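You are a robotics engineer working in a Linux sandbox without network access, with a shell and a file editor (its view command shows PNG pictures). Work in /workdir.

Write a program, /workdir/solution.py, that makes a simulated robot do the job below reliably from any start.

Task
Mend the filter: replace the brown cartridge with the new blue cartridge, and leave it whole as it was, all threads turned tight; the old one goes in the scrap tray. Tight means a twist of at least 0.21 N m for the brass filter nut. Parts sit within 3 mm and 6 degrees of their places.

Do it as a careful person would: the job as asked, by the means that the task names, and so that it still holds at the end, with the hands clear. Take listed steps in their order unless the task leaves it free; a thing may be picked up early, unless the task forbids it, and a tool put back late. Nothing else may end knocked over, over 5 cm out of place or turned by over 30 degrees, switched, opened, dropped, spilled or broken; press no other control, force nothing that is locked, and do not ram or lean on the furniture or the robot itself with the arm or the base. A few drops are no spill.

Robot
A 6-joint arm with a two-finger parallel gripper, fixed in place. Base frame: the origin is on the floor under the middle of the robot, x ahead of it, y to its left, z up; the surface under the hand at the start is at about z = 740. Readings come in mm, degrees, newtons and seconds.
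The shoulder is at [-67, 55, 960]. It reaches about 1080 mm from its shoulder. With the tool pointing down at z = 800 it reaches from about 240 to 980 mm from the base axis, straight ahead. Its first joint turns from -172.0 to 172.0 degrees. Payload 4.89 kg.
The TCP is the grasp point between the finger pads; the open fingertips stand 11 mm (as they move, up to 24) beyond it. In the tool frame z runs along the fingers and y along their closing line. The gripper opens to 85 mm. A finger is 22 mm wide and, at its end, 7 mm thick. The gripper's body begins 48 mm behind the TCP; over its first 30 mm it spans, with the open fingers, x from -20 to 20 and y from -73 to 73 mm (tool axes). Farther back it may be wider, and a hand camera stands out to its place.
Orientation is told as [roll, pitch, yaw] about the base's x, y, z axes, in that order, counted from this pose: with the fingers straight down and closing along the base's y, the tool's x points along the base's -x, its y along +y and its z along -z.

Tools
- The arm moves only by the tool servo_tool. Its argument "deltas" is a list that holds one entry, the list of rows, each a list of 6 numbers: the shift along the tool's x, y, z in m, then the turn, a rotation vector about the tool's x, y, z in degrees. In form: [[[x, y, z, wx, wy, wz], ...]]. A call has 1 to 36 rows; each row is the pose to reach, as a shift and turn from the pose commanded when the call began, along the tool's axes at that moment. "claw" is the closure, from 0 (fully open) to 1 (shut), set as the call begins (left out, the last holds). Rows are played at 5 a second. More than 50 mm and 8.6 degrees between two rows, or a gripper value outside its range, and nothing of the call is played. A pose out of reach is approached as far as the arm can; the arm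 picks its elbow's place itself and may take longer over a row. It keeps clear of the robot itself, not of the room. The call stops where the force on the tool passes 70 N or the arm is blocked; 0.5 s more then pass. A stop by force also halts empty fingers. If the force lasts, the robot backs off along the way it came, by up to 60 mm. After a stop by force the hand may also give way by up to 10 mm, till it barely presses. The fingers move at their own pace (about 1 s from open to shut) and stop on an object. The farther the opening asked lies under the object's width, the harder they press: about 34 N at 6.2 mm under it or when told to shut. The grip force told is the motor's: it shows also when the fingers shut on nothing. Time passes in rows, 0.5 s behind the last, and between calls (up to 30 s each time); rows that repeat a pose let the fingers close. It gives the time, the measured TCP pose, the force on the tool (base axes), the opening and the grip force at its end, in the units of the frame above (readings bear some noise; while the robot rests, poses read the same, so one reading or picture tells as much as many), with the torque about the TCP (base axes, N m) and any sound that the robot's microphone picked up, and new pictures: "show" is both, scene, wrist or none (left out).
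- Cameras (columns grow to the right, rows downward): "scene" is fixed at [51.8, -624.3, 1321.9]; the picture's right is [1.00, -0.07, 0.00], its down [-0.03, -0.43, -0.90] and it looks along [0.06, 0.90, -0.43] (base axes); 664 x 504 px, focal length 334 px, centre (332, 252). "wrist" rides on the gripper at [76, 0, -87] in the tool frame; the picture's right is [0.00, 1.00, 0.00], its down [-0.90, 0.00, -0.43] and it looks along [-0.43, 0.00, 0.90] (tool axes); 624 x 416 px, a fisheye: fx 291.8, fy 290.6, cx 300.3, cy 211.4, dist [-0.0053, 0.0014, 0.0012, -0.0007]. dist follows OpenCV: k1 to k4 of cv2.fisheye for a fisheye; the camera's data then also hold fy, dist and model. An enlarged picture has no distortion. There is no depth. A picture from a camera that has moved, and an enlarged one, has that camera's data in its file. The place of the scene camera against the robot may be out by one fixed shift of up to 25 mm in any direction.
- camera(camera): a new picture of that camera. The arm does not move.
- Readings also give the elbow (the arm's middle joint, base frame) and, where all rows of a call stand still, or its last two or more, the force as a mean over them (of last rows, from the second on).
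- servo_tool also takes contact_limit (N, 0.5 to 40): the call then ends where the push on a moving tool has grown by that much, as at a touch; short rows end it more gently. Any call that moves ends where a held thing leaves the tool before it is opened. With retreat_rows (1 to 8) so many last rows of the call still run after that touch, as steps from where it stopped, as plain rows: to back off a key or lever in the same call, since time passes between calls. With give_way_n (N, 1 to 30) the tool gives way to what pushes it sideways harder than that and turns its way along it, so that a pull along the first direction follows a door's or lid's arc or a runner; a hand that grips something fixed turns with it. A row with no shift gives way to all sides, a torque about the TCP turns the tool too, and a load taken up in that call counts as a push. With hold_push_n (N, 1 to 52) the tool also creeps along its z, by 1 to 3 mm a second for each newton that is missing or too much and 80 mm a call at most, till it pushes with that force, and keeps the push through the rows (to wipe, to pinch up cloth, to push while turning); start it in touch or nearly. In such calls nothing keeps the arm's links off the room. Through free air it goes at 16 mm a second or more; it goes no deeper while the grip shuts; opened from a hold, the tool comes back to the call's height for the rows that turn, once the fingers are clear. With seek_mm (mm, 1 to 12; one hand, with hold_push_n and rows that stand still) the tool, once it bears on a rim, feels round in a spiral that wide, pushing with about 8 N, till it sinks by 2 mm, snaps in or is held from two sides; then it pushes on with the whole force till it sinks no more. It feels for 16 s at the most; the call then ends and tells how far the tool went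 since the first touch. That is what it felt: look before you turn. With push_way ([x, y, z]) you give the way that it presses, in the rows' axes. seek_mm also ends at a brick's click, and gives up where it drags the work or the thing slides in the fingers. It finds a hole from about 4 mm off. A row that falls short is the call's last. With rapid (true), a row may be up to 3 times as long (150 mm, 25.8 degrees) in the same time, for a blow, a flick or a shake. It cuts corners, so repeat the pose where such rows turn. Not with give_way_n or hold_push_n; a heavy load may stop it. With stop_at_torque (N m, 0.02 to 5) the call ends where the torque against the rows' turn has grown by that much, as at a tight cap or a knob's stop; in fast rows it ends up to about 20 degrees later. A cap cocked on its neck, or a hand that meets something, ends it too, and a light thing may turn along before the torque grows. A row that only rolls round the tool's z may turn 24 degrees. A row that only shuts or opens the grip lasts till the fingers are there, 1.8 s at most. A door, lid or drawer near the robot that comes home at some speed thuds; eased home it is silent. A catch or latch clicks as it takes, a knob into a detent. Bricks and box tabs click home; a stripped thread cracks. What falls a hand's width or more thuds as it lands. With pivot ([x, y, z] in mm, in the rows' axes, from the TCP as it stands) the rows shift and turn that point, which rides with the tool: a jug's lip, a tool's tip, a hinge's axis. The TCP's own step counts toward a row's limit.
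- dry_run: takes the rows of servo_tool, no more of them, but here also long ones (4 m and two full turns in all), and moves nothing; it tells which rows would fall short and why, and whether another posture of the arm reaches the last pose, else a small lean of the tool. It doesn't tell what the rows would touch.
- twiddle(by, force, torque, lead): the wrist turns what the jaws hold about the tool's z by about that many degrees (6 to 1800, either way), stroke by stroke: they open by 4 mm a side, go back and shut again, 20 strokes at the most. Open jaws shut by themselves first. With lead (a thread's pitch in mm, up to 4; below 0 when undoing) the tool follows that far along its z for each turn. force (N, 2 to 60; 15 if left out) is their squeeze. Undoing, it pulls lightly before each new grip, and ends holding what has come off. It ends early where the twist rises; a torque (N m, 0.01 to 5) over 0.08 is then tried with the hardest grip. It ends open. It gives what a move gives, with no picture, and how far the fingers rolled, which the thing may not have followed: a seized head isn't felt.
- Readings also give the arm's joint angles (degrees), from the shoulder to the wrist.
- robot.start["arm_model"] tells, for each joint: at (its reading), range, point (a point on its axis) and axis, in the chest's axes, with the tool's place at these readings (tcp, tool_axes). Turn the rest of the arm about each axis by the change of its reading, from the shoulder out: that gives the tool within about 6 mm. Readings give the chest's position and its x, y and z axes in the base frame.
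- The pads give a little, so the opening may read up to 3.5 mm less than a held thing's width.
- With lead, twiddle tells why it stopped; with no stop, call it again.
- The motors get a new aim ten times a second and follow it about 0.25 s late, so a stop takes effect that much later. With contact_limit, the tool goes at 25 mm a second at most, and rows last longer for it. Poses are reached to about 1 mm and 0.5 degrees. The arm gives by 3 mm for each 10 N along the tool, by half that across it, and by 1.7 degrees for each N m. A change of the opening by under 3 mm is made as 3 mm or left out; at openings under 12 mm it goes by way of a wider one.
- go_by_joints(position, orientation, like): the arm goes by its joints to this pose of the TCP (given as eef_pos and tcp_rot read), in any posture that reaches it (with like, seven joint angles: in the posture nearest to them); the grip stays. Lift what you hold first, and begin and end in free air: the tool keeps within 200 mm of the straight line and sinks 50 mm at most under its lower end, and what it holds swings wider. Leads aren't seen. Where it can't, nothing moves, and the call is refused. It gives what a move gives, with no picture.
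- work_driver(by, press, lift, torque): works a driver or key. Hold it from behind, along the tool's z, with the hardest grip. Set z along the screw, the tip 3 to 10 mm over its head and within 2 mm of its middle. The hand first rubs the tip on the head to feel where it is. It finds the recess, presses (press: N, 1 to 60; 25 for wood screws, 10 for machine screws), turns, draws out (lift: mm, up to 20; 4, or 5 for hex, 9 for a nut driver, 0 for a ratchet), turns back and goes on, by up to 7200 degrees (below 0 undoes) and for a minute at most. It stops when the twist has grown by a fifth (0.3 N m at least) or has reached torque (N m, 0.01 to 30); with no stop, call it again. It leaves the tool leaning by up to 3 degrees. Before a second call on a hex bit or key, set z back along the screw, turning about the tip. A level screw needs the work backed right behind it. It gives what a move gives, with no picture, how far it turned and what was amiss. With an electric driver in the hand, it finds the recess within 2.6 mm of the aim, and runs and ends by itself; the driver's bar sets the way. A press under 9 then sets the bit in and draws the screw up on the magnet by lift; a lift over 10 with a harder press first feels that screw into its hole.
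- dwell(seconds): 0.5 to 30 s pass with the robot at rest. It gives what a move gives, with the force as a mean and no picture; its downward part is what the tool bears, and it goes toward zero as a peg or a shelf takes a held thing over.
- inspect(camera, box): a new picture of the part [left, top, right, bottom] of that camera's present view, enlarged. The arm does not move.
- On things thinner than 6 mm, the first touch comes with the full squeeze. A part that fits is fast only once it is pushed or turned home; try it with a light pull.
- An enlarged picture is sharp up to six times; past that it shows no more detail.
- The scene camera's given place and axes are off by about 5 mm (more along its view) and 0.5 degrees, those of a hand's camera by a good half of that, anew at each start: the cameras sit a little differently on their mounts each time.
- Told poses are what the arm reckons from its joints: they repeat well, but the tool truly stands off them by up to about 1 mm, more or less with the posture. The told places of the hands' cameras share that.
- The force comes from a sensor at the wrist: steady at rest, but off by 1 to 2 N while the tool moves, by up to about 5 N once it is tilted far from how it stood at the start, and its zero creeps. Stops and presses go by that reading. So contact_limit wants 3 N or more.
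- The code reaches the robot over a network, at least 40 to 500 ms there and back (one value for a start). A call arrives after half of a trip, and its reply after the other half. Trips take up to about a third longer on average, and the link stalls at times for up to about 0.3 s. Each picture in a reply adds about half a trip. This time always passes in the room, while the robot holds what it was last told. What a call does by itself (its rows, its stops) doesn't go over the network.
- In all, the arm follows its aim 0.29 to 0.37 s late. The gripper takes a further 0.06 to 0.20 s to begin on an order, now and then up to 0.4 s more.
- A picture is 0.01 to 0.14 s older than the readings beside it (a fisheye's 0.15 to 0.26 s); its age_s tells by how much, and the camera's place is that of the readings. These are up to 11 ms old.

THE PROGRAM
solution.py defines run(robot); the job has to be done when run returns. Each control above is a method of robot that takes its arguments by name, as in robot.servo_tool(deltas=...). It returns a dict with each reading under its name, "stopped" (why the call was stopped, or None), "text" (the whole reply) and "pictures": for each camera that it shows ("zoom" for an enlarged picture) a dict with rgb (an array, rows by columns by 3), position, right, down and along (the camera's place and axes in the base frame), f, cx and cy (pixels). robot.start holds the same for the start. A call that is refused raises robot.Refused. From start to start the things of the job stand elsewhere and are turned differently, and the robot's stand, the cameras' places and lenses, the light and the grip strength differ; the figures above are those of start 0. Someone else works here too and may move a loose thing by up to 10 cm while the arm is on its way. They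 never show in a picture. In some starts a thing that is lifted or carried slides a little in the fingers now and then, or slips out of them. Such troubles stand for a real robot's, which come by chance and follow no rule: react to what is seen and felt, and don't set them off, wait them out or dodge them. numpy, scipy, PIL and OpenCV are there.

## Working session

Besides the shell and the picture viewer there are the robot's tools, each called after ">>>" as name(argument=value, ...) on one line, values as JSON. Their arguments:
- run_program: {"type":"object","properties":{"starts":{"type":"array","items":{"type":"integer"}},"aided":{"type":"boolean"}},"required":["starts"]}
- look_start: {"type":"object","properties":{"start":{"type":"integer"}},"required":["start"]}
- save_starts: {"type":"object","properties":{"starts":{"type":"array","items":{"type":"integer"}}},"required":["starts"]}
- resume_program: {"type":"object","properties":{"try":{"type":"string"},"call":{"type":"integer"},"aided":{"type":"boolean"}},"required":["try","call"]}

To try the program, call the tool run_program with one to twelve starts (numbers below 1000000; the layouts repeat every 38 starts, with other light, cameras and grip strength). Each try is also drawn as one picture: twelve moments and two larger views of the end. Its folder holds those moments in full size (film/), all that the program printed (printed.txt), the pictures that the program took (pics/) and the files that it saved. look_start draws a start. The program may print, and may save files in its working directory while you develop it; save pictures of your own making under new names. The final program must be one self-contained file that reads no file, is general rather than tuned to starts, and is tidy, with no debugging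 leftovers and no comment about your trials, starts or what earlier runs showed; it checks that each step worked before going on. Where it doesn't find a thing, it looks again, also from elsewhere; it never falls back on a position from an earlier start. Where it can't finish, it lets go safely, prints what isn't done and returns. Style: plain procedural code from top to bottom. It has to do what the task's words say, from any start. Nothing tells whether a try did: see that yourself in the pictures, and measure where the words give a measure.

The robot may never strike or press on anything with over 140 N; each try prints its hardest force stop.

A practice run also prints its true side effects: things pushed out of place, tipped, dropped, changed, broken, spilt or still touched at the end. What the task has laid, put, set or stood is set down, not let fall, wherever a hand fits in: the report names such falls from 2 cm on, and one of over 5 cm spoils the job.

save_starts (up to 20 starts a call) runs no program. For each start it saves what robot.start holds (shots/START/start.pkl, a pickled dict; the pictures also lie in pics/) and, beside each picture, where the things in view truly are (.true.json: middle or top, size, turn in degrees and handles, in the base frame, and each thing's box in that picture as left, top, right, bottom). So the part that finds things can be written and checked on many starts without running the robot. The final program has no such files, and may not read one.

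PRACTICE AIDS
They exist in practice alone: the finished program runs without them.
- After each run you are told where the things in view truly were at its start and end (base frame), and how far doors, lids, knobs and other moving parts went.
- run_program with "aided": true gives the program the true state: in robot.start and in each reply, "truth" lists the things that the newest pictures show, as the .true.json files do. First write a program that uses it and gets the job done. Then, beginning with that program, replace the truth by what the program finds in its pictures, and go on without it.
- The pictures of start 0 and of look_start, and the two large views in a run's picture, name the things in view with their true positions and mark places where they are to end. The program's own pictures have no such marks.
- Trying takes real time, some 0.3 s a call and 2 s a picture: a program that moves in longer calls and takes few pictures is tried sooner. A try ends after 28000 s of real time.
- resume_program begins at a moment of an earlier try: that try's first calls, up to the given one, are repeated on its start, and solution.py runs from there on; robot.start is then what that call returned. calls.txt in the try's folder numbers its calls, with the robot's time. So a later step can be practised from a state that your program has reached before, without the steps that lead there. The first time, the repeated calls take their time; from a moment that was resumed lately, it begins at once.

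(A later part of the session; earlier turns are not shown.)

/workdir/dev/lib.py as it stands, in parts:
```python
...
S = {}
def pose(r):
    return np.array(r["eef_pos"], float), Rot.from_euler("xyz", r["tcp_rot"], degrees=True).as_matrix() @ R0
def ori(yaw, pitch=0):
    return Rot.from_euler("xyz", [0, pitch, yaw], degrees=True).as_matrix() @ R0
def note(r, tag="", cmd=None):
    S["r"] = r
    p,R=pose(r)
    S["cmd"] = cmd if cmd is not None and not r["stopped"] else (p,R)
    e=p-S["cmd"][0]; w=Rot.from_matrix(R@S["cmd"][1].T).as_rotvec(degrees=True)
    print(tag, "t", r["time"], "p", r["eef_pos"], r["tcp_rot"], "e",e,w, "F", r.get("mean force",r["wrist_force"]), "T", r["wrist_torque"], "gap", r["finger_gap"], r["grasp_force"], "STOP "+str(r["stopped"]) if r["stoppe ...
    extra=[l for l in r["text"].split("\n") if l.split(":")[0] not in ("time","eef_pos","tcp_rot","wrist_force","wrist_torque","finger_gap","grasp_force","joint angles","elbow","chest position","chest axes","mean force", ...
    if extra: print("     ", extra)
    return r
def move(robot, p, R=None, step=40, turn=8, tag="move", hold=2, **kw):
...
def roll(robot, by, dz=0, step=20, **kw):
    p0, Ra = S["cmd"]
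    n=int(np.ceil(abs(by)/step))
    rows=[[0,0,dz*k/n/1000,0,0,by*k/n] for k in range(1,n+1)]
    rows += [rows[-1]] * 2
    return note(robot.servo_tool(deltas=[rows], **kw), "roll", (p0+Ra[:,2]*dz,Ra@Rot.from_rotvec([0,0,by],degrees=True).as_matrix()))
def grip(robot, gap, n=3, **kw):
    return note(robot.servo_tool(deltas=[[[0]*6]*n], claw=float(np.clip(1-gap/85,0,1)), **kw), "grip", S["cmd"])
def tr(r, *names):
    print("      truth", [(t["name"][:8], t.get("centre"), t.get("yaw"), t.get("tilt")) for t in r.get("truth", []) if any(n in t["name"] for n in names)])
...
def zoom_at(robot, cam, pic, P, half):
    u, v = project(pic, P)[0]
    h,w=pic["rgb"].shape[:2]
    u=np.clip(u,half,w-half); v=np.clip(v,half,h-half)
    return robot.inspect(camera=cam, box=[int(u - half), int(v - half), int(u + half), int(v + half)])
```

```bash
cd /workdir; cat $(ls -d runs/* | tail -1)/printed.txt | cut -c1-260; ls $(ls -d runs/* | tail -1)/pics
```

```text
 t 0.0 p [557.3, -57.3, 1090.6] [0.0, 0.0, 0.1] e [0. 0. 0.] [0. 0. 0.] F [0.0, 0.0, 0.0] T [0.0, 0.0, 0.0] gap 85.0 0.0 
move t 2.3 p [734.8, -0.1, 940.3] [0.0, 0.0, 0.1] e [-0.2 -0.1  0.3] [0.  0.  0.1] F [0.9, -0.13, -0.3] T [0.01, 0.01, 0.0] gap 47.2 0.0 
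move t 4.2 p [734.6, -0.3, 907.3] [0.0, 0.0, 0.1] e [-0.4 -0.3  0.3] [0.  0.  0.1] F [0.28, -0.21, 0.06] T [0.04, 0.0, 0.0] gap 47.2 0.1 
roll t 6.8 p [734.6, -0.3, 907.3] [-0.1, -0.1, -149.8] e [-0.4 -0.3  0.3] [0.04 0.14 0.2 ] F [0.27, -0.04, 0.37] T [0.02, 0.0, 0.0] gap 47.2 0.1 
grip t 8.7 p [734.2, 0.4, 907.7] [-0.3, -0.1, -149.8] e [-0.8  0.4  0.7] [0.21 0.24 0.2 ] F [-0.89, 1.65, 0.51] T [0.02, 0.03, -0.02] gap 31.6 35.0 
roll t 11.4 p [735.8, 0.8, 907.8] [0.1, -0.1, 0.4] e [0.8 0.8 0.8] [ 0.1 -0.1  0.4] F [3.01, 2.11, 1.5] T [-0.04, -0.04, -0.03] gap 31.6 34.4 
roll t 14.1 p [734.3, 1.1, 908.1] [-0.2, -0.3, 150.1] e [-0.7  1.1  1.1] [0.32 0.16 0.1 ] F [-3.34, 4.08, 3.01] T [0.07, 0.1, -0.02] gap 31.6 34.6 
move t 15.6 p [734.3, 1.1, 908.1] [-0.2, -0.4, 150.1] e [-0.7  1.1 -0.9] [0.37 0.25 0.1 ] F [-1.93, 4.43, -1.24] T [0.06, 0.06, -0.03] gap 31.6 34.4 
move t 17.1 p [734.4, 1.1, 908.1] [-0.2, -0.4, 150.2] e [-0.6  1.1 -2.9] [0.37 0.25 0.2 ] F [-1.01, 4.21, -5.36] T [0.13, -0.01, -0.02] gap 31.6 34.7 
move t 18.6 p [734.4, 1.1, 908.1] [-0.2, -0.4, 150.1] e [-0.6   1.1   0.06] [0.37 0.25 0.1 ] F [-2.4, 4.49, 0.98] T [0.12, 0.11, -0.03] gap 31.6 35.3 
grip t 20.7 p [734.4, 1.1, 908.1] [-0.2, -0.4, 150.3] e [-0.6   1.1   0.06] [0.37 0.25 0.3 ] F [0.36, -0.11, -0.05] T [0.02, 0.06, 0.0] gap 42.5 0.0 
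roll t 24.8 p [735.2, -0.6, 908.4] [-0.1, -0.1, -149.9] e [ 0.2  -0.6   0.36] [0.04 0.14 0.1 ] F [0.36, -0.09, -0.06] T [-0.03, 0.08, 0.0] gap 42.5 0.2 
grip t 26.5 p [734.9, 0.6, 908.6] [-0.2, -0.1, -149.9] e [-0.1   0.6   0.56] [0.12 0.19 0.1 ] F [-1.1, 1.84, 0.23] T [0.02, 0.04, 0.01] gap 30.4 31.4 
roll t 29.2 p [735.4, 1.0, 909.0] [-0.2, 0.1, -0.1] e [0.4  1.   0.96] [-0.2  0.1 -0.1] F [1.12, 4.57, 1.81] T [-0.06, 0.06, -0.04] gap 30.4 31.5 
roll t 31.9 p [734.6, 1.0, 909.3] [-0.2, 0.1, 149.8] e [-0.4   1.    1.26] [ 0.12 -0.19 -0.2 ] F [-1.99, 2.5, 2.09] T [0.0, 0.03, -0.03] gap 30.4 31.2 
move t 33.4 p [734.6, 1.0, 909.3] [-0.2, 0.1, 149.9] e [-0.4   1.   -0.74] [ 0.12 -0.19 -0.1 ] F [-1.01, 2.57, -1.99] T [0.0, -0.02, 0.01] gap 30.4 30.6 
move t 34.9 p [734.6, 1.0, 909.3] [-0.2, 0.0, 149.9] e [-0.4   1.   -2.74] [ 0.17 -0.1  -0.1 ] F [-0.41, 2.61, -6.44] T [-0.01, -0.05, -0.01] gap 30.4 31.1 
move t 36.4 p [734.6, 1.0, 909.3] [-0.2, 0.0, 149.9] e [-0.4   1.    0.22] [ 0.17 -0.1  -0.1 ] F [-1.7, 2.9, -0.49] T [-0.01, 0.03, -0.01] gap 30.4 31.4 
grip t 38.0 p [734.9, 0.0, 909.4] [-0.2, 0.0, 149.9] e [-0.1   0.    0.32] [ 0.17 -0.1  -0.1 ] F [-0.32, 0.59, -0.45] T [0.01, 0.0, 0.0] gap 42.5 0.0 
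roll t 42.1 p [735.0, -0.1, 909.0] [-0.1, 0.0, -150.1] e [ 0.   -0.1  -0.08] [ 0.09  0.05 -0.1 ] F [0.27, 0.09, 0.02] T [-0.05, 0.11, 0.0] gap 42.5 0.1 
grip t 44.5 p [734.7, 0.6, 909.1] [-0.2, 0.0, -150.0] e [-0.3   0.6   0.02] [0.17 0.1  0.  ] F [-1.05, 1.93, -0.03] T [0.04, 0.04, -0.01] gap 31.6 35.3 
roll t 47.2 p [735.3, 0.7, 909.4] [0.1, 0.1, 0.3] e [0.3  0.7  0.32] [0.1 0.1 0.3] F [1.47, 4.7, -0.04] T [-0.02, 0.09, -0.04] gap 31.6 34.9 
roll t 49.9 p [734.7, 1.0, 909.9] [0.0, -0.1, 150.0] e [-0.3   1.    0.82] [0.05 0.09 0.  ] F [-2.28, 3.02, 2.18] T [-0.02, 0.04, -0.03] gap 31.6 34.9 
move t 51.4 p [734.8, 1.0, 909.9] [0.0, -0.2, 150.0] e [-0.2   1.   -1.18] [0.1  0.17 0.  ] F [-1.23, 2.98, -2.03] T [0.02, 0.03, -0.02] gap 31.6 34.9 
move t 52.9 p [734.8, 1.0, 909.9] [0.0, -0.2, 150.0] e [-0.2   1.   -3.18] [0.1  0.17 0.  ] F [-0.33, 2.7, -6.3] T [0.04, 0.01, 0.0] gap 31.6 34.8 
move t 54.3 p [734.8, 1.0, 909.9] [0.0, -0.2, 150.0] e [-0.2   1.   -0.22] [0.1  0.17 0.  ] F [-1.67, 2.95, 0.02] T [0.05, 0.1, 0.02] gap 31.6 34.4 
grip t 56.0 p [735.3, 0.0, 909.8] [0.0, -0.2, 150.0] e [ 0.3   0.   -0.32] [0.1  0.17 0.  ] F [0.11, 0.72, -0.47] T [-0.01, 0.07, 0.0] gap 42.5 0.1 
roll t 60.1 p [735.0, -0.4, 910.2] [0.1, -0.1, -150.1] e [ 0.   -0.4   0.08] [-0.14  0.04 -0.1 ] F [0.22, -0.54, -0.26] T [0.07, 0.02, 0.01] gap 42.5 0.0 
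grip t 62.4 p [734.5, 0.7, 910.5] [-0.1, -0.1, -150.1] e [-0.5   0.7   0.38] [ 0.04  0.14 -0.1 ] F [-1.22, 1.56, -0.02] T [0.07, 0.03, -0.01] gap 31.6 35.0 
roll t 65.1 p [735.7, 0.9, 910.8] [0.2, -0.1, 0.4] e [0.7  0.9  0.68] [ 0.2 -0.1  0.4] F [1.52, 3.77, 1.92] T [0.04, 0.04, -0.04] gap 31.6 34.5 
roll t 67.8 p [734.5, 0.9, 911.0] [0.0, -0.1, 150.3] e [-0.5   0.9   0.88] [0.05 0.09 0.3 ] F [-1.86, 3.08, 2.43] T [0.11, 0.17, -0.04] gap 31.6 34.7 
move t 69.3 p [734.5, 0.9, 911.0] [0.0, -0.1, 150.3] e [-0.5   0.9  -1.12] [0.05 0.09 0.3 ] F [-0.28, 2.67, -1.85] T [0.09, 0.14, -0.04] gap 31.6 35.3 
move t 70.8 p [734.5, 0.9, 911.1] [0.0, -0.1, 150.3] e [-0.5   0.9  -3.02] [0.05 0.09 0.3 ] F [0.43, 2.67, -6.37] T [0.06, 0.11, -0.02] gap 31.6 34.9 
move t 72.3 p [734.5, 0.9, 911.0] [0.0, -0.1, 150.2] e [-0.5   0.9  -0.16] [0.05 0.09 0.2 ] F [-0.84, 2.95, -0.26] T [0.1, 0.16, -0.03] gap 31.6 34.6 
grip t 74.0 p [735.1, 0.1, 911.3] [0.0, -0.1, 149.9] e [0.1  0.1  0.14] [ 0.05  0.09 -0.1 ] F [0.28, 0.68, -0.29] T [0.01, 0.1, -0.01] gap 42.5 0.0 
roll t 78.0 p [734.9, -0.1, 911.1] [0.0, -0.2, -150.1] e [-0.1  -0.1  -0.06] [-0.1   0.17 -0.1 ] F [0.36, -0.11, -0.53] T [0.02, 0.07, 0.0] gap 42.5 0.1 
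grip t 79.8 p [734.3, 0.5, 910.9] [-0.2, -0.2, -150.1] e [-0.7   0.5  -0.26] [ 0.07  0.27 -0.1 ] F [-0.93, 1.55, -0.27] T [0.07, 0.09, 0.0] gap 30.4 27.8 
roll t 82.4 p [735.4, 0.9, 911.5] [-0.1, -0.2, 0.2] e [0.4  0.9  0.34] [-0.1 -0.2  0.2] F [2.4, 3.9, -0.17] T [0.04, 0.01, -0.04] gap 30.4 27.5 
roll t 85.1 p [734.4, 1.2, 912.1] [-0.1, -0.3, 150.2] e [-0.6   1.2   0.94] [0.24 0.21 0.2 ] F [-3.51, 4.54, 2.34] T [0.01, 0.08, -0.04] gap 30.4 27.6 
move t 86.6 p [734.4, 1.2, 912.1] [-0.1, -0.3, 150.2] e [-0.6   1.2  -1.06] [0.24 0.21 0.2 ] F [-0.72, 2.35, -2.22] T [0.04, 0.15, -0.01] gap 30.4 27.9 
move t 88.1 p [734.4, 1.2, 912.1] [-0.1, -0.3, 150.2] e [-0.6   1.2  -3.06] [0.24 0.21 0.2 ] F [-0.06, 2.33, -6.75] T [0.03, 0.09, 0.0] gap 30.4 27.8 
move t 89.6 p [734.4, 1.2, 912.1] [-0.1, -0.3, 150.2] e [-0.6  1.2 -0.1] [0.24 0.21 0.2 ] F [-1.38, 2.69, -0.61] T [0.03, 0.14, -0.01] gap 30.4 27.9 
grip t 91.1 p [735.2, 0.0, 912.1] [0.1, 0.2, 150.2] e [ 0.2  0.  -0.1] [-0.19 -0.12  0.2 ] F [0.23, 0.44, -0.51] T [0.02, 0.1, -0.01] gap 42.5 0.0 
roll t 95.2 p [735.6, -0.3, 912.4] [-0.2, 0.0, -149.9] e [ 0.6 -0.3  0.2] [0.17 0.1  0.1 ] F [0.28, -0.19, -0.26] T [0.04, 0.03, 0.0] gap 42.5 0.0 
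grip t 97.1 p [734.9, 0.8, 912.5] [-0.1, 0.0, -149.7] e [-0.1  0.8  0.3] [0.09 0.05 0.3 ] F [-1.1, 1.91, 0.38] T [0.12, 0.09, 0.01] gap 31.6 35.4 
roll t 99.8 p [735.0, 0.8, 912.9] [0.1, 0.1, 0.1] e [0.  0.8 0.7] [0.1 0.1 0.1] F [1.57, 3.89, 1.63] T [0.04, 0.12, -0.03] gap 31.6 35.0 
roll t 102.5 p [734.9, 0.9, 913.2] [-0.1, -0.1, 150.0] e [-0.1  0.9  1. ] [ 0.14  0.04 -0.  ] F [-1.86, 2.38, 2.01] T [0.05, 0.06, -0.04] gap 31.6 35.4 
move t 104.0 p [734.9, 0.9, 913.2] [-0.1, -0.1, 150.0] e [-0.1  0.9 -1. ] [ 0.14  0.04 -0.  ] F [-1.03, 2.11, -2.08] T [0.06, 0.02, -0.02] gap 31.6 34.8 
move t 105.5 p [734.9, 0.9, 913.3] [-0.1, -0.1, 150.0] e [-0.1  0.9 -2.9] [ 0.14  0.04 -0.  ] F [-0.4, 2.2, -6.51] T [0.09, 0.01, -0.01] gap 31.6 34.9 
move t 107.0 p [734.9, 0.9, 913.2] [-0.1, -0.1, 150.0] e [-0.1   0.9  -0.04] [ 0.14  0.04 -0.  ] F [-1.66, 2.43, -0.43] T [0.09, 0.05, 0.0] gap 31.6 34.8 
grip t 108.7 p [735.4, -0.1, 913.4] [-0.1, -0.1, 150.0] e [ 0.4  -0.1   0.16] [ 0.14  0.04 -0.  ] F [0.11, 0.09, -0.5] T [0.05, 0.03, -0.01] gap 42.5 0.1 
roll t 112.8 p [735.5, -0.4, 913.3] [0.0, -0.1, -150.2] e [ 0.5  -0.4   0.06] [-0.05  0.09 -0.2 ] F [0.39, -0.14, -0.24] T [0.01, 0.05, -0.01] gap 42.5 0.0 
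grip t 114.5 p [735.0, 0.7, 913.2] [-0.3, -0.1, -150.2] e [ 0.    0.7  -0.04] [ 0.21  0.24 -0.2 ] F [-1.04, 1.66, 0.26] T [0.03, 0.06, -0.02] gap 31.6 35.3 
roll t 117.2 p [735.1, 0.7, 913.6] [0.0, 0.1, 0.2] e [0.1  0.7  0.36] [-0.   0.1  0.2] F [1.19, 3.8, 1.57] T [0.12, 0.1, -0.03] gap 31.6 34.5 
roll t 119.9 p [735.0, 0.9, 914.1] [0.1, -0.2, 149.9] e [0.   0.9  0.86] [ 0.01  0.22 -0.1 ] F [-1.75, 2.64, 1.97] T [0.02, 0.05, -0.04] gap 31.6 34.5 
move t 121.4 p [735.1, 0.9, 914.1] [0.1, -0.3, 149.9] e [ 0.1   0.9  -1.14] [ 0.06  0.31 -0.1 ] F [-0.61, 2.45, -2.17] T [0.04, 0.09, -0.03] gap 31.6 34.3 
move t 122.8 p [735.1, 0.9, 914.1] [0.1, -0.4, 150.0] e [ 0.1   0.9  -3.14] [0.11 0.4  0.  ] F [0.12, 2.32, -6.54] T [0.07, 0.08, 0.01] gap 31.6 34.9 
move t 124.3 p [735.1, 0.9, 914.1] [0.1, -0.4, 149.9] e [ 0.1   0.9  -0.18] [ 0.11  0.4  -0.1 ] F [-1.12, 2.59, -0.54] T [0.12, 0.1, -0.01] gap 31.6 34.1 
grip t 126.0 p [735.3, 0.3, 914.1] [0.3, 0.1, 149.9] e [ 0.3   0.3  -0.18] [-0.31  0.06 -0.1 ] F [0.14, 0.76, -0.32] T [-0.02, 0.08, 0.0] gap 42.5 0.1 
roll t 130.1 p [735.1, -0.1, 913.8] [-0.1, -0.1, -149.9] e [ 0.1  -0.1  -0.48] [0.04 0.14 0.1 ] F [0.62, -0.19, -0.07] T [0.05, 0.06, 0.01] gap 42.5 0.1 
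grip t 132.0 p [734.7, 0.7, 913.9] [-0.3, -0.1, -149.9] e [-0.3   0.7  -0.38] [0.21 0.24 0.1 ] F [-0.87, 1.74, 0.37] T [0.03, 0.03, -0.01] gap 30.4 28.2 
roll t 134.7 p [735.0, 0.5, 914.2] [0.2, 0.0, 0.1] e [ 0.    0.5  -0.08] [0.2 0.  0.1] F [1.87, 1.74, -0.18] T [0.02, 0.01, 0.0] gap 30.4 28.1 
roll t 137.4 p [734.9, 0.6, 914.2] [-0.1, -0.2, 150.1] e [-0.1   0.6  -0.08] [0.19 0.12 0.1 ] F [-1.19, 2.58, 0.18] T [0.09, 0.08, 0.0] gap 30.4 27.5 
move t 138.9 p [734.8, 0.6, 915.8] [-0.1, -0.2, 150.1] e [-0.2   0.6  -0.48] [0.19 0.12 0.1 ] F [-0.78, 2.78, -1.23] T [0.1, 0.1, 0.0] gap 30.4 28.0 
move t 140.4 p [735.0, 0.5, 917.0] [-0.1, -0.2, 150.1] e [ 0.    0.5  -1.28] [0.19 0.12 0.1 ] F [-0.38, 2.31, -1.55] T [0.1, 0.11, 0.0] gap 30.4 27.4 
move t 142.7 p [734.7, -0.4, 944.0] [-0.1, -0.1, 149.8] e [-0.3  -0.4  -0.28] [ 0.14  0.04 -0.2 ] F [0.26, -0.1, -1.46] T [0.02, 0.03, 0.0] gap 30.4 27.5 
roll t 145.4 p [734.8, -0.5, 943.9] [0.1, 0.0, 0.2] e [-0.2  -0.5  -0.38] [0.1 0.  0.2] F [0.42, -0.32, -0.94] T [0.06, 0.03, 0.0] gap 30.4 27.7 
      truth [('brass fi', [735.0, -1.0, 926.0], -1.0, 0)]
000_scene.json
000_scene.png
000_wrist.json
000_wrist.png
088_wrist.json
088_wrist.png
090_zoom.json
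090_zoom.png
091_zoom.json
091_zoom.png
```

```bash
cd /workdir; cat > dev/cat.py <<'E'
import sys, cv2, numpy as np
# usage: cat.py out cols height files...
out, cols, H = sys.argv[1], int(sys.argv[2]), int(sys.argv[3])
ims=[cv2.imread(f) for f in sys.argv[4:]]
ims=[cv2.resize(i,(int(i.shape[1]*H/i.shape[0]),H),interpolation=cv2.INTER_AREA) for i in ims]
for i,f in zip(ims,sys.argv[4:]): cv2.putText(i,f.split('/')[-1][:-4],(3,14),0,0.5,(0,255,0),1)
rows=[np.hstack(ims[i:i+cols]) for i in range(0,len(ims),cols)]
W=max(r.shape[1] for r in rows)
cv2.imwrite(out,np.vstack([np.pad(r,((0,0),(0,W-r.shape[1]),(0,0))) for r in rows]))
E
python3 dev/cat.py dev/v.png 3 500 runs/006_start1/pics/0{88_wrist,90_zoom,91_zoom}.png
```

```text
(no output)
```

View /workdir/dev/v.png

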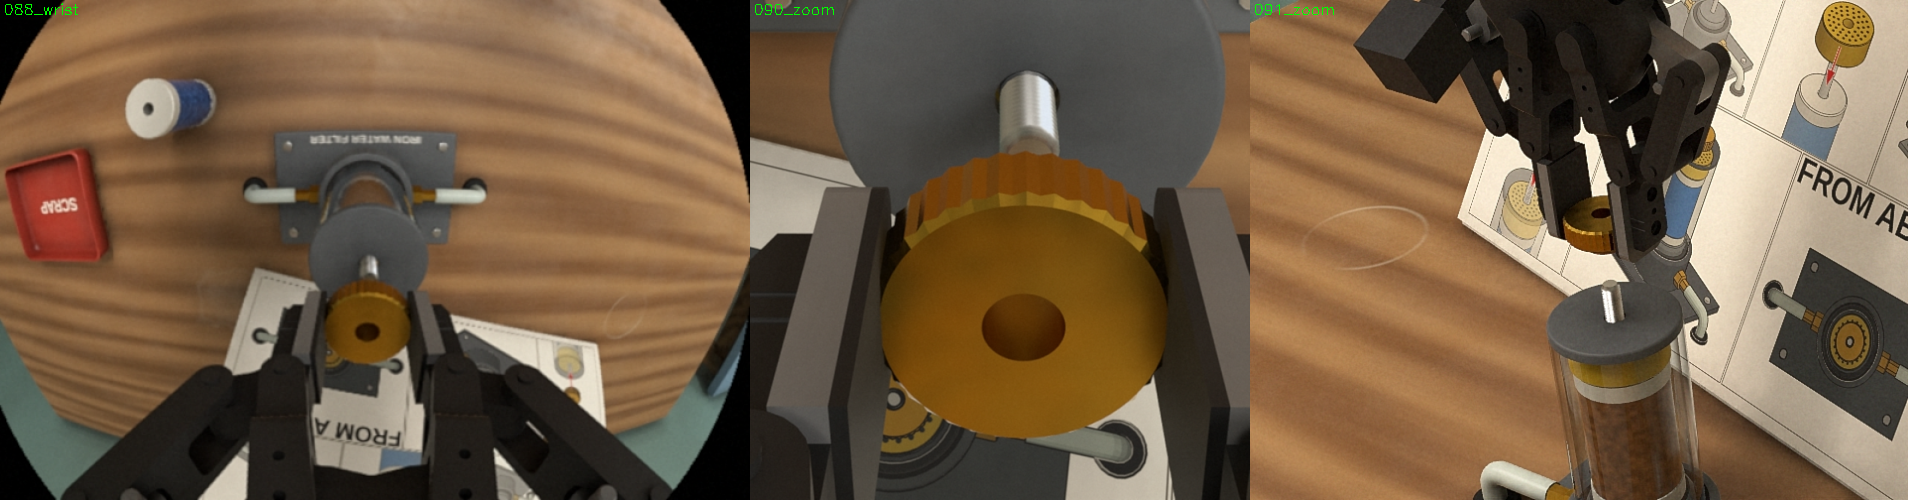

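```bash
cd /workdir; cat dev/lib.py > solution.py; cat >> solution.py <<'E'
def snap(robot, P, half, name):
    r=robot.camera(camera="wrist") if "pic" not in S else None
    if r: S["pic"]=r["pictures"]["wrist"]; S["picpose"]=pose(r)
    p,R=pose(S["r"]); p0,Ra=S["picpose"]
    Q=p0+Ra@(R.T@(np.array(P,float)-p))
    z=zoom_at(robot,"wrist",S["pic"],Q,half); tr(z,name)
def tcp(): return np.array(S["r"]["eef_pos"])
def run(robot):
    note(robot.start)
    V=ori(0); T=ori(0,-15)
    A=np.array([735,0.9,0.])
    Z=np.array([0,0,1.])
    move(robot,[580,-30,944],V)
    move(robot,[580,-30,775],V)
    move(robot,[580,-30,755],V,step=2,contact_limit=4,tag="set nut")
    move(robot,tcp(),V); grip(robot,50); move(robot,[580,-30,815],V)
    snap(robot,[580,-30,750],50,"nut")
    move(robot,[580,-30,950],T,claw=0)
    move(robot,A+950*Z,T)
    snap(robot,A+881*Z,70,"bowl")
    move(robot,A+872*Z,T,step=15)
    grip(robot,50)
    snap(robot,A+850*Z,130,"bowl")
    move(robot,A+1005*Z,T,step=8,contact_limit=10,tag="lift bowl")
    snap(robot,A+983*Z,130,"bowl")
    move(robot,[580,150,1005],T)
    move(robot,[580,150,845],T)
    move(robot,[580,150,825],T,step=2,contact_limit=4,tag="set bowl")
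    move(robot,tcp(),T); grip(robot,85); move(robot,[580,150,900],T)
    snap(robot,[580,150,815],100,"bowl")
    move(robot,[580,150,950],V,claw=0.25)
    move(robot,A+950*Z,V)
    snap(robot,A+875*Z,60,"strainer")
    move(robot,A+884*Z,V,step=15)
    grip(robot,36)
    move(robot,A+935*Z,V,step=5,contact_limit=10,tag="lift disc")
    snap(robot,A+920*Z,90,"strainer")
    move(robot,[580,60,935],V)
    move(robot,[580,60,775],V)
    move(robot,[580,60,755],V,step=2,contact_limit=4,tag="set disc")
    move(robot,tcp(),V); grip(robot,64); move(robot,[580,60,815],V)
    snap(robot,[580,60,750],60,"strainer")
    move(robot,[580,60,950],T)
    move(robot,A+950*Z,T)
    snap(robot,A+850*Z,70,"brown")
    move(robot,A+858*Z,T,step=15)
    grip(robot,34)
    move(robot,A+985*Z,T,step=8,contact_limit=10,tag="lift cart")
    snap(robot,A+960*Z,120,"brown")
    move(robot,[735,-350,985],T)
    move(robot,[735,-350,830],T)
    move(robot,[735,-350,810],T,step=2,contact_limit=4,tag="set cart")
    move(robot,tcp(),T); grip(robot,64); move(robot,[735,-350,950],T)
    move(robot,A+950*Z,T)
    snap(robot,A+840*Z,90,"brown")
    move(robot,[653,-146,900],T)
    snap(robot,[653,-146,790],80,"blue")
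    move(robot,[653,-146,814],T,step=15)
    grip(robot,34)
    move(robot,[653,-146,985],T)
    move(robot,A+985*Z,T)
    snap(robot,A+960*Z,120,"blue")
E
```

```text
(no output)
```

>>> resume_program(try="006_start1", call=66, aided=true)

```text
start 1: the program crashed; ended at 156 s after 7 calls; force stops 0; side effects: none; picture: runs/007_start1/film.png
truly, at the start (base frame, mm): blue cartridge middle [653.0, -146.0, 777.0], turned 44.0 degrees; strainer disc middle [735.0, 0.0, 867.0], turned -90.0 degrees; clear filter bowl middle [735.0, 0.0, 828.0], turned -90.0 degrees; brass filter nut middle [735.0, 0.0, 888.0], turned -90.0 degrees; brown cartridge middle [735.0, 0.0, 822.0], turned -90.0 degrees; scrap top [735.0, -350.0, 744.0], turned -90.0 degrees
truly, at the end (base frame, mm): blue cartridge middle [653.0, -146.0, 777.0], turned 44.0 degrees; strainer disc middle [735.0, 0.0, 867.0], turned -90.0 degrees; clear filter bowl middle [735.0, 0.0, 828.0], turned -90.0 degrees; brass filter nut middle [579.0, -30.0, 747.0], turned -1.0 degrees; brown cartridge middle [735.0, 0.0, 822.0], turned -90.0 degrees; scrap top [735.0, -350.0, 744.0], turned -90.0 degrees; scrap tray middle [735.0, -350.0, 752.0], turned -90.0 degrees; leaflet middle [959.0, 73.0, 873.0], turned -106.0 degrees
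 t 145.4 p [735.1, -0.4, 944.2] [0.1, 0.0, 0.2] e [0. 0. 0.] [0. 0. 0.] F [0.42, -0.32, -0.94] T [0.06, 0.03, 0.0] gap 30.4 27.7 
move t 147.3 p [579.5, -29.2, 944.0] [0.0, 0.1, -0.2] e [-0.5  0.8  0. ] [ 0.   0.1 -0.2] F [-0.18, -0.43, -1.01] T [0.03, 0.12, 0.0] gap 30.4 27.9 
move t 149.4 p [579.7, -29.7, 775.0] [0.0, 0.0, -0.2] e [-0.3  0.3  0. ] [ 0.   0.  -0.2] F [0.75, -0.4, -1.18] T [0.07, 0.01, 0.01] gap 30.4 27.7 
set nut t 151.4 p [579.5, -29.6, 765.6] [0.0, 0.1, -0.2] e [0. 0. 0.] [0. 0. 0.] F [0.1, 0.0, 0.2] T [0.06, 0.02, 0.0] gap 30.4 28.2 STOP stopped in row 7: the force on the tool changed by as much as was asked; the commanded pose now lies on the row's line, as far along as the tool got
      ["stopped in row 7: the force on the tool changed by as much as was asked; the commanded pose now lies on the row's line, as far along as the tool got"]
move t 152.7 p [579.5, -29.6, 765.6] [0.0, 0.1, -0.2] e [0. 0. 0.] [ 0.   0.1 -0.2] F [0.42, 0.07, -0.03] T [0.03, 0.05, 0.01] gap 30.4 28.0 
grip t 154.4 p [579.5, -29.7, 765.6] [0.0, 0.1, -0.2] e [ 0.  -0.1  0. ] [ 0.   0.1 -0.2] F [0.45, -0.16, -0.05] T [0.03, 0.05, 0.01] gap 50.3 0.2 
move t 155.9 p [579.7, -29.9, 815.2] [0.0, 0.1, -0.2] e [-0.3  0.1  0.2] [ 0.   0.1 -0.2] F [0.01, -0.04, 0.1] T [0.04, 0.03, -0.01] gap 50.3 0.2 
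Traceback (most recent call last):
  File "solution.py", line 74, in run
    snap(robot,[580,-30,750],50,"nut")
    ~~~~^^^^^^^^^^^^^^^^^^^^^^^^^^^^^^
  File "solution.py", line 60, in snap
    if r: S["pic"]=r["pictures"]["wrist"]; S["picpose"]=pose(r)
                                                        ~~~~^^^
  File "solution.py", line 7, in pose
    return np.array(r["eef_pos"], float), Rot.from_euler("xyz", r["tcp_rot"], degrees=True).as_matrix() @ R0
                    ~^^^^^^^^^^^
KeyError: 'eef_pos'
```

```bash
cd /workdir; D=$(ls -d runs/* | tail -1); echo $D; grep -v '^move' $D/printed.txt | sed -e 's/ e \[.*\] F/ F/' | cut -c1-220; ls $D/pics | grep png; tail -1 $D/calls.txt
```

```text
runs/007_start1
 t 145.4 p [735.1, -0.4, 944.2] [0.1, 0.0, 0.2] F [0.42, -0.32, -0.94] T [0.06, 0.03, 0.0] gap 30.4 27.7 
set nut t 151.4 p [579.5, -29.6, 765.6] [0.0, 0.1, -0.2] F [0.1, 0.0, 0.2] T [0.06, 0.02, 0.0] gap 30.4 28.2 STOP stopped in row 7: the force on the tool changed by as much as was asked; the commanded pose now lies on th
      ["stopped in row 7: the force on the tool changed by as much as was asked; the commanded pose now lies on the row's line, as far along as the tool got"]
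grip t 154.4 p [579.5, -29.7, 765.6] [0.0, 0.1, -0.2] F [0.45, -0.16, -0.05] T [0.03, 0.05, 0.01] gap 50.3 0.2 
Traceback (most recent call last):
  File "solution.py", line 74, in run
    snap(robot,[580,-30,750],50,"nut")
    ~~~~^^^^^^^^^^^^^^^^^^^^^^^^^^^^^^
  File "solution.py", line 60, in snap
    if r: S["pic"]=r["pictures"]["wrist"]; S["picpose"]=pose(r)
                                                        ~~~~^^^
  File "solution.py", line 7, in pose
    return np.array(r["eef_pos"], float), Rot.from_euler("xyz", r["tcp_rot"], degrees=True).as_matrix() @ R0
                    ~^^^^^^^^^^^
KeyError: 'eef_pos'
089_wrist.png
098_wrist.png
73 156.0 s camera
```

```bash
cd /workdir; python3 - <<'E'
s=open('solution.py').read()
s=s.replace('S["picpose"]=pose(r)','S["picpose"]=pose(S["r"])')
a=s.index('    move(robot,[580,-30,944],V)'); b=s.index('    snap(robot,[580,-30,750],50,"nut")')
s=s[:a]+s[b:]
s=s.replace('"STOP "+str(r["stopped"])','"STOP "+str(r["stopped"])[:60]').replace('if extra: print','extra=[l for l in extra if not l.startswith("stopped in")]\n    if extra: print')
open('solution.py','w').write(s)
s=open('dev/lib.py').read()
s=s.replace('"STOP "+str(r["stopped"])','"STOP "+str(r["stopped"])[:60]').replace('if extra: print','extra=[l for l in extra if not l.startswith("stopped in")]\n    if extra: print')
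open('dev/lib.py','w').write(s)
E
```

```text
(no output)
```

>>> resume_program(try="007_start1", call=72, aided=true)

```text
start 1: the program ran to its end; ended at 245 s after 53 calls; force stops 0; side effects: wf resin is still touched; picture: runs/008_start1/film.png
truly, at the start (base frame, mm): blue cartridge middle [653.0, -146.0, 777.0], turned 44.0 degrees; strainer disc middle [735.0, 0.0, 867.0], turned -90.0 degrees; clear filter bowl middle [735.0, 0.0, 828.0], turned -90.0 degrees; brass filter nut middle [735.0, 0.0, 888.0], turned -90.0 degrees; brown cartridge middle [735.0, 0.0, 822.0], turned -90.0 degrees; scrap top [735.0, -350.0, 744.0], turned -90.0 degrees
truly, at the end (base frame, mm): blue cartridge middle [734.0, 0.0, 948.0], turned 44.0 degrees; strainer disc middle [580.0, 59.0, 748.0], turned -90.0 degrees; clear filter bowl middle [580.0, 156.0, 792.0], turned -90.0 degrees; brass filter nut middle [579.0, -30.0, 747.0], turned -1.0 degrees; brown cartridge middle [734.0, -350.0, 781.0], turned -89.0 degrees; scrap top [735.0, -350.0, 744.0], turned -90.0 degrees; leaflet middle [959.0, 73.0, 873.0], turned -106.0 degrees; scrap tray middle [735.0, -350.0, 752.0], turned -90.0 degrees
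 [ 0.   0.  -0.4] F [-0.23, -0.66, -0.38] T [0.06, -0.04, 0.03] gap 63.6 0.0 
grip t 212.8 p [734.8, 0.8, 858.2] [0.1, -15.0, -0.4] e [-0.2 -0.1  0.2] [ 0.1  -0.   -0.37] F [-0.35, -0.56, -0.18] T [0.03, -0.04, 0.02] gap 42.1 35.3 
lift cart t 219.0 p [734.7, 1.1, 985.0] [0.1, -15.0, -0.4] e [-0.3  0.2  0. ] [ 0.1  -0.   -0.37] F [-0.27, -0.67, -2.31] T [0.08, -0.08, 0.03] gap 42.1 34.7 
      truth [('brown ca', [735.0, 0.0, 948.0], -90.0, 0)]
move t 222.1 p [733.7, -350.9, 984.5] [0.0, -15.0, -0.4] e [-1.3 -0.9 -0.5] [ 0.   0.  -0.4] F [-0.6, -1.19, -1.73] T [0.08, -0.09, 0.04] gap 42.1 34.6 
move t 224.0 p [734.0, -349.7, 829.7] [0.1, -15.0, -0.4] e [-1.   0.3 -0.3] [ 0.1  -0.   -0.37] F [-0.07, -0.99, -1.91] T [0.06, -0.05, 0.02] gap 42.1 34.8 
set cart t 226.3 p [734.5, -349.9, 818.2] [0.1, -15.0, -0.4] e [0. 0. 0.] [0. 0. 0.] F [-0.8, -0.5, -0.6] T [0.07, -0.11, 0.03] gap 42.1 35.1 STOP stopped in row 9: the force on the tool changed by as much a
move t 227.6 p [734.5, -349.9, 818.2] [0.1, -15.0, 0.1] e [0. 0. 0.] [0.1  0.   0.13] F [-0.35, -0.45, -0.6] T [0.09, -0.14, 0.04] gap 42.1 35.3 
grip t 229.3 p [734.5, -350.0, 818.2] [0.1, -15.0, 0.1] e [ 0.  -0.1  0. ] [0.1  0.   0.13] F [-0.56, -0.56, -0.59] T [0.04, -0.11, 0.03] gap 64.0 0.1 
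move t 231.2 p [734.4, -350.3, 950.2] [0.1, -15.0, 0.1] e [-0.6 -0.3  0.2] [0.1  0.   0.13] F [-0.6, -0.39, -0.9] T [0.04, -0.06, 0.01] gap 64.0 0.0 
move t 234.0 p [733.3, 0.7, 949.8] [0.1, -15.0, 0.1] e [-1.7 -0.2 -0.2] [0.1  0.   0.13] F [-0.28, -0.41, -0.83] T [0.1, -0.05, 0.03] gap 64.0 0.0 
      truth [('brown ca', [734.0, -350.0, 781.0], -89.0, 0)]
move t 236.3 p [652.3, -146.3, 899.7] [0.1, -15.0, 0.1] e [-0.7 -0.3 -0.3] [0.1  0.   0.13] F [-0.62, -1.02, -0.67] T [0.09, -0.05, 0.03] gap 64.0 0.0 
      truth [('blue car', [653.0, -146.0, 777.0], 44.0, 0)]
move t 238.7 p [652.5, -146.4, 814.2] [0.1, -15.0, 0.1] e [-0.5 -0.4  0.2] [0.1  0.   0.13] F [-0.27, -0.49, -0.73] T [0.07, -0.06, 0.04] gap 64.0 0.1 
grip t 240.6 p [652.5, -146.4, 814.3] [0.1, -15.0, 0.1] e [-0.5 -0.4  0.3] [0.1  0.   0.13] F [-0.38, -0.48, -0.52] T [0.08, -0.01, 0.04] gap 41.0 35.4 
move t 242.7 p [651.6, -145.9, 985.0] [0.1, -15.0, 0.1] e [-1.4  0.1  0. ] [0.1  0.   0.13] F [-0.96, -0.28, -1.49] T [0.01, -0.11, 0.0] gap 41.0 34.7 
move t 244.8 p [733.4, 0.9, 984.7] [0.1, -15.0, 0.1] e [-1.6  0.  -0.3] [0.1  0.   0.13] F [-0.29, -0.46, -1.71] T [0.07, -0.09, 0.03] gap 41.0 34.6 
      truth [('blue car', [734.0, 0.0, 948.0], 44.0, 0)]
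```

```bash
cd /workdir; D=$(ls -d runs/* | tail -1); echo $D; grep -v '^move' $D/printed.txt | sed -e 's/ e \[.*\] F/ F/' | cut -c1-220; ls $D/pics | grep png | tr '\n' ' '; tail -1 $D/calls.txt
```

```text
runs/008_start1
 t 155.9 p [579.9, -29.7, 815.3] [0.0, 0.1, -0.2] F [0.01, -0.04, 0.1] T [0.04, 0.03, -0.01] gap 50.3 0.1 
      truth [('brass fi', [579.0, -30.0, 747.0], -1.0, 0)]
      truth [('clear fi', [735.0, 0.0, 828.0], -90.0, 0)]
grip t 164.3 p [734.8, 1.5, 872.5] [-0.3, -15.3, 0.3] F [-0.83, -0.99, -0.25] T [0.11, -0.1, 0.04] gap 58.1 34.9 
      truth [('clear fi', [735.0, 1.0, 828.0], -90.0, 0)]
lift bowl t 171.1 p [734.8, 1.6, 1004.7] [-0.3, -15.3, 0.3] F [-0.85, -0.46, -1.82] T [0.03, -0.1, 0.01] gap 58.1 35.4 
      truth [('clear fi', [735.0, 1.0, 961.0], -90.0, 0)]
set bowl t 177.3 p [579.6, 150.3, 836.4] [-0.3, -15.3, 0.3] F [-0.9, -1.1, -0.3] T [0.14, -0.07, 0.06] gap 58.1 35.1 STOP stopped in row 6: the force on the tool changed by as much a
grip t 180.5 p [579.6, 150.2, 836.6] [0.1, -15.2, 0.2] F [-0.95, -0.79, -0.11] T [0.1, -0.11, 0.04] gap 85.0 0.0 
      truth [('clear fi', [580.0, 150.0, 792.0], -90.0, 0)]
      truth [('strainer', [735.0, 0.0, 867.0], -90.0, 0)]
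grip t 190.1 p [734.8, 0.4, 883.6] [0.0, -0.1, 0.2] F [0.75, -0.12, 0.08] T [0.01, 0.1, 0.01] gap 44.1 34.8 
lift disc t 193.4 p [734.9, -0.0, 934.2] [0.0, -0.1, 0.1] F [0.62, -0.39, -0.95] T [0.07, 0.11, -0.01] gap 44.1 35.2 
      truth [('strainer', [735.0, -1.0, 918.0], -90.0, 0)]
set disc t 199.7 p [579.8, 59.4, 763.9] [0.1, 0.1, 0.1] F [0.5, -0.5, 0.4] T [0.08, 0.08, 0.0] gap 44.1 34.5 STOP stopped in row 7: the force on the tool changed by as much a
grip t 202.7 p [579.8, 59.4, 763.9] [0.1, 0.1, -0.4] F [0.53, -0.31, -0.04] T [0.07, 0.05, 0.01] gap 63.6 0.1 
      truth [('strainer', [580.0, 59.0, 748.0], -90.0, 0)]
      truth [('brown ca', [735.0, 0.0, 822.0], -90.0, 0)]
grip t 212.8 p [734.8, 0.8, 858.2] [0.1, -15.0, -0.4] F [-0.35, -0.56, -0.18] T [0.03, -0.04, 0.02] gap 42.1 35.3 
lift cart t 219.0 p [734.7, 1.1, 985.0] [0.1, -15.0, -0.4] F [-0.27, -0.67, -2.31] T [0.08, -0.08, 0.03] gap 42.1 34.7 
      truth [('brown ca', [735.0, 0.0, 948.0], -90.0, 0)]
set cart t 226.3 p [734.5, -349.9, 818.2] [0.1, -15.0, -0.4] F [-0.8, -0.5, -0.6] T [0.07, -0.11, 0.03] gap 42.1 35.1 STOP stopped in row 9: the force on the tool changed by as much a
grip t 229.3 p [734.5, -350.0, 818.2] [0.1, -15.0, 0.1] F [-0.56, -0.56, -0.59] T [0.04, -0.11, 0.03] gap 64.0 0.1 
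      truth [('brown ca', [734.0, -350.0, 781.0], -89.0, 0)]
      truth [('blue car', [653.0, -146.0, 777.0], 44.0, 0)]
grip t 240.6 p [652.5, -146.4, 814.3] [0.1, -15.0, 0.1] F [-0.38, -0.48, -0.52] T [0.08, -0.01, 0.04] gap 41.0 35.4 
      truth [('blue car', [734.0, 0.0, 948.0], 44.0, 0)]
099_wrist.png 100_zoom.png 104_zoom.png 107_zoom.png 110_zoom.png 118_zoom.png 121_zoom.png 126_zoom.png 134_zoom.png 137_zoom.png 142_zoom.png 151_zoom.png 153_zoom.png 159_zoom.png 125 244.9 s inspect
```

```bash
cd /workdir; python3 dev/cat.py dev/v.png 4 480 runs/008_start1/pics/{100,104,107,110,118,121,126,134,137,142,151,159}_zoom.png
```

```text
(no output)
```

View /workdir/dev/v.png

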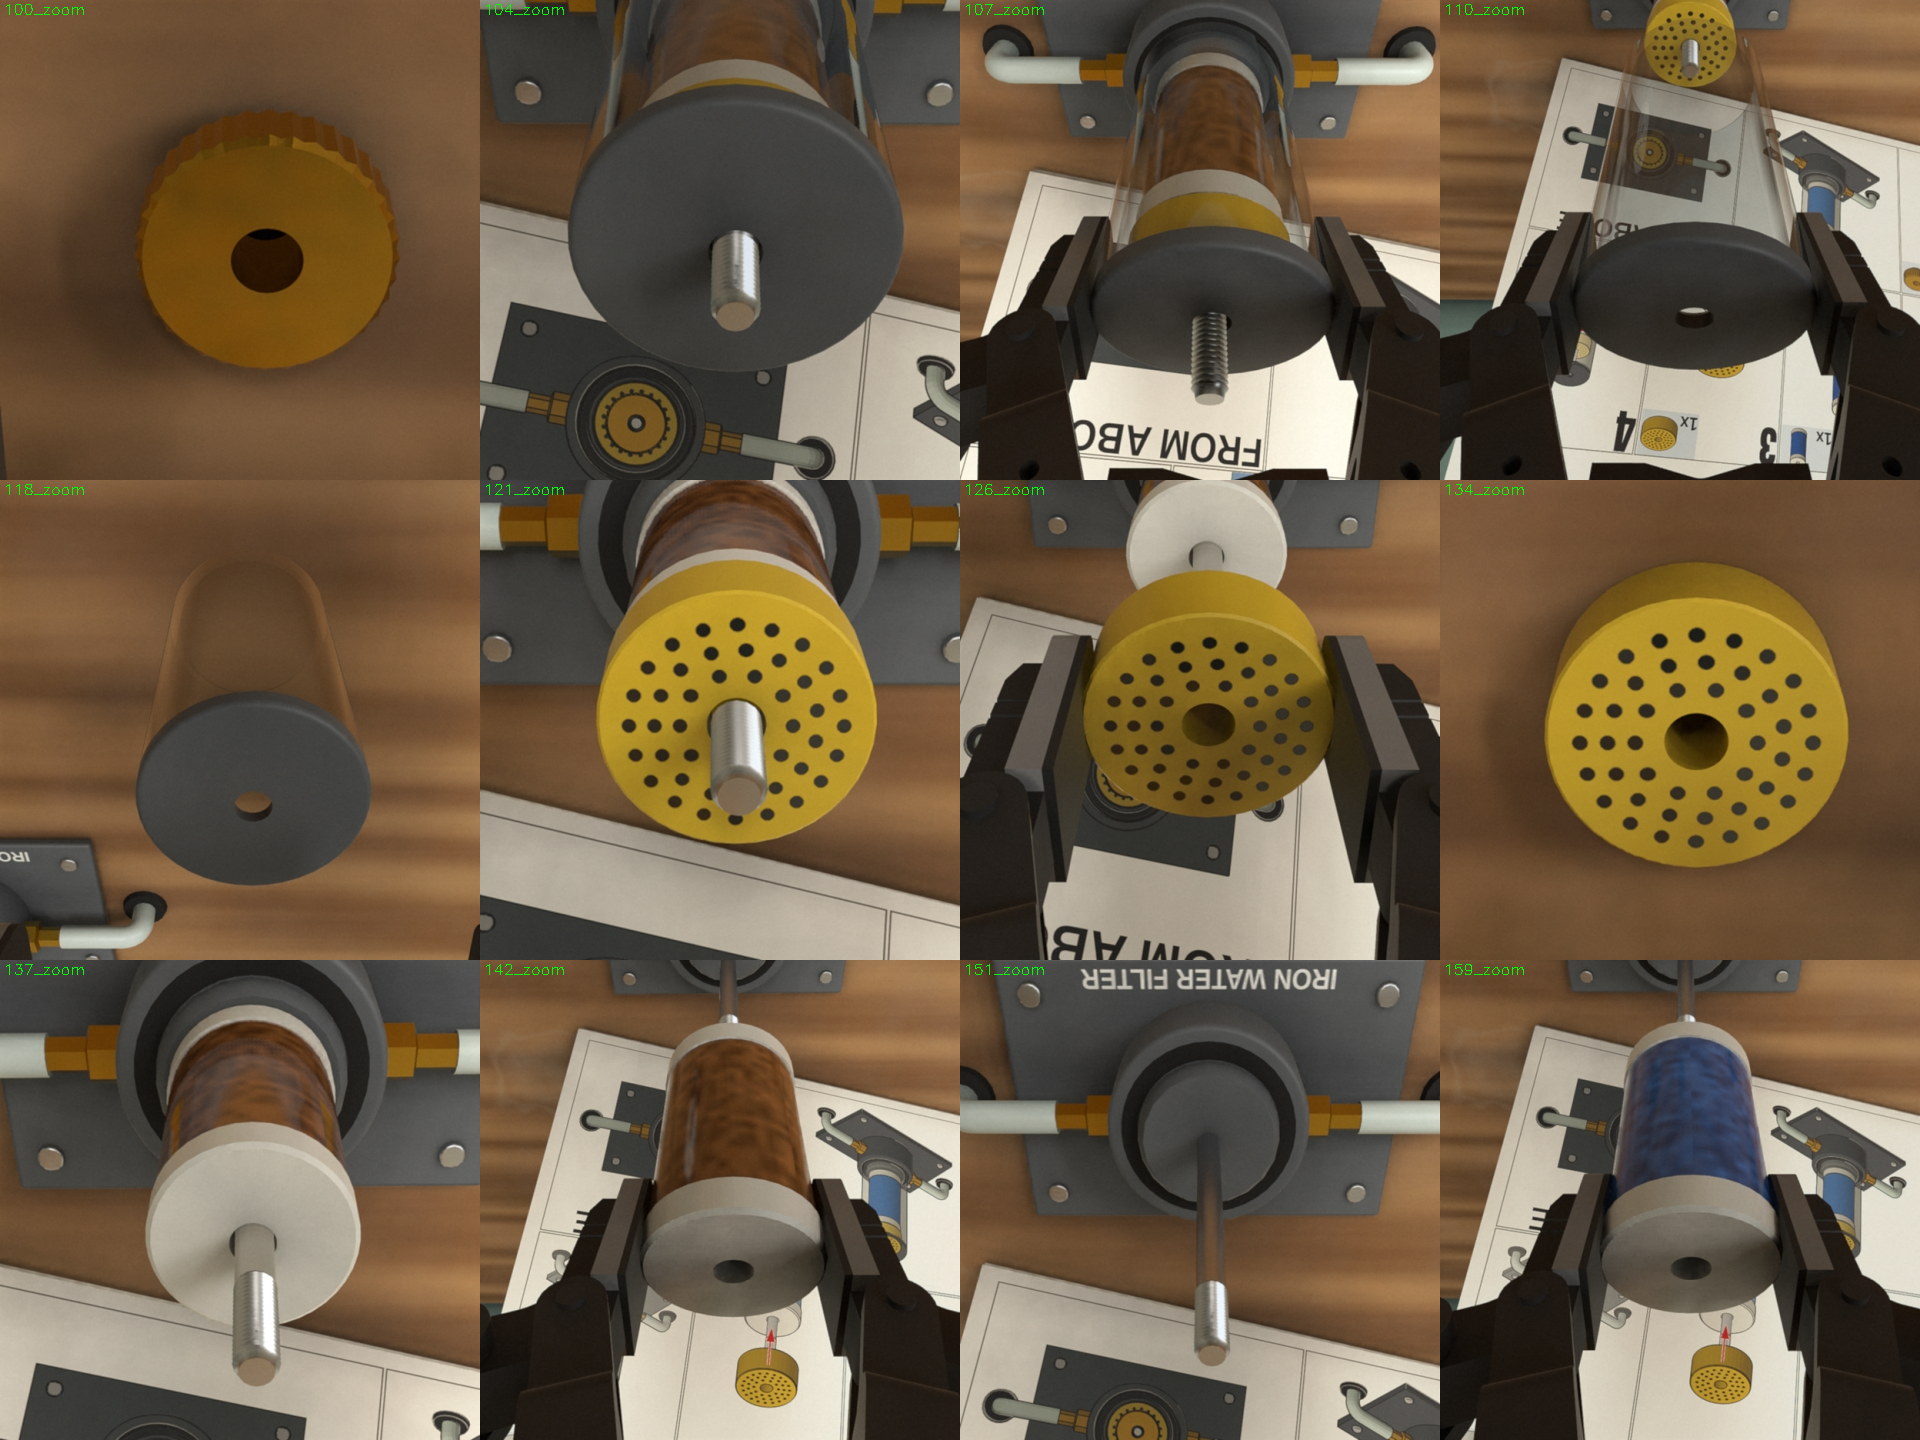

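```bash
cd /workdir; cat dev/lib.py > solution.py; cat >> solution.py <<'E'
def snap(robot, P, half, name):
    r=robot.camera(camera="wrist") if "pic" not in S else None
    if r: S["pic"]=r["pictures"]["wrist"]; S["picpose"]=pose(S["r"])
    p,R=pose(S["r"]); p0,Ra=S["picpose"]
    Q=p0+Ra@(R.T@(np.array(P,float)-p))
    z=zoom_at(robot,"wrist",S["pic"],Q,half); tr(z,name)
def tcp(): return np.array(S["r"]["eef_pos"])
def run(robot):
    note(robot.start)
    V=ori(0); T=ori(0,-15)
    A=np.array([735,0.9,0.])
    Z=np.array([0,0,1.])
    for off in ([1.5,0,0],[0,1.5,0],[0,2.5,0],[3.5,0,0]):
        move(robot,A+off+976*Z,T)
        move(robot,A+off+962*Z,T,step=2,contact_limit=4,tag="try %s"%off)
        if off[0]<3: move(robot,A+off+976*Z,T)
    note(robot.servo_tool(deltas=[[[0]*6]*3],hold_push_n=6,seek_mm=5,push_way=list(T.T@-Z)),"seek")
    snap(robot,A+950*Z,120,"blue")
    p=tcp()
    move(robot,[p[0],p[1],930],T,step=4,contact_limit=8,tag="down")
    move(robot,A+900*Z,T,step=4,contact_limit=8,tag="down")
    move(robot,A+850*Z,T,step=4,contact_limit=8,tag="down")
    grip(robot,64); move(robot,A+950*Z,T)
    snap(robot,A+850*Z,70,"blue")
    move(robot,[580,59.4,950],V,claw=0.33)
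    move(robot,[580,59.4,765],V); grip(robot,36)
    move(robot,[580,59.4,925],V); move(robot,A+925*Z,V)
    move(robot,A+875*Z,V,step=2,contact_limit=5,tag="disc on")
    grip(robot,64); move(robot,A+950*Z,V)
    move(robot,[580,156,950],T,claw=0)
    move(robot,[580,156,836.5],T); grip(robot,50)
    move(robot,[580,156,1005],T); move(robot,A+1005*Z,T)
    move(robot,A+900*Z,T,step=5,contact_limit=5,tag="bowl on")
    move(robot,A+865*Z,T,step=2,contact_limit=5,tag="bowl on")
    grip(robot,85); move(robot,A+950*Z,T)
    snap(robot,A+850*Z,70,"bowl")
    move(robot,[579,-30,950],V,claw=0.4)
    move(robot,[579,-30,765.6],V); grip(robot,24)
    move(robot,[579,-30,930],V); move(robot,A+930*Z,V)
    roll(robot,-150)
    move(robot,A+905*Z,step=2,contact_limit=4,tag="nut on")
    for k in range(9):
        r=roll(robot,300,dz=1.04,stop_at_torque=0.12)
        if r["stopped"]: break
        grip(robot,42); roll(robot,-300); grip(robot,24)
    snap(robot,A+890*Z,70,"nut")
    for k in range(14):
        r=roll(robot,3,step=1)
        if abs(r["wrist_torque"][2])>0.4: break
    grip(robot,50); move(robot,A+960*Z)
E
```

```text
(no output)
```

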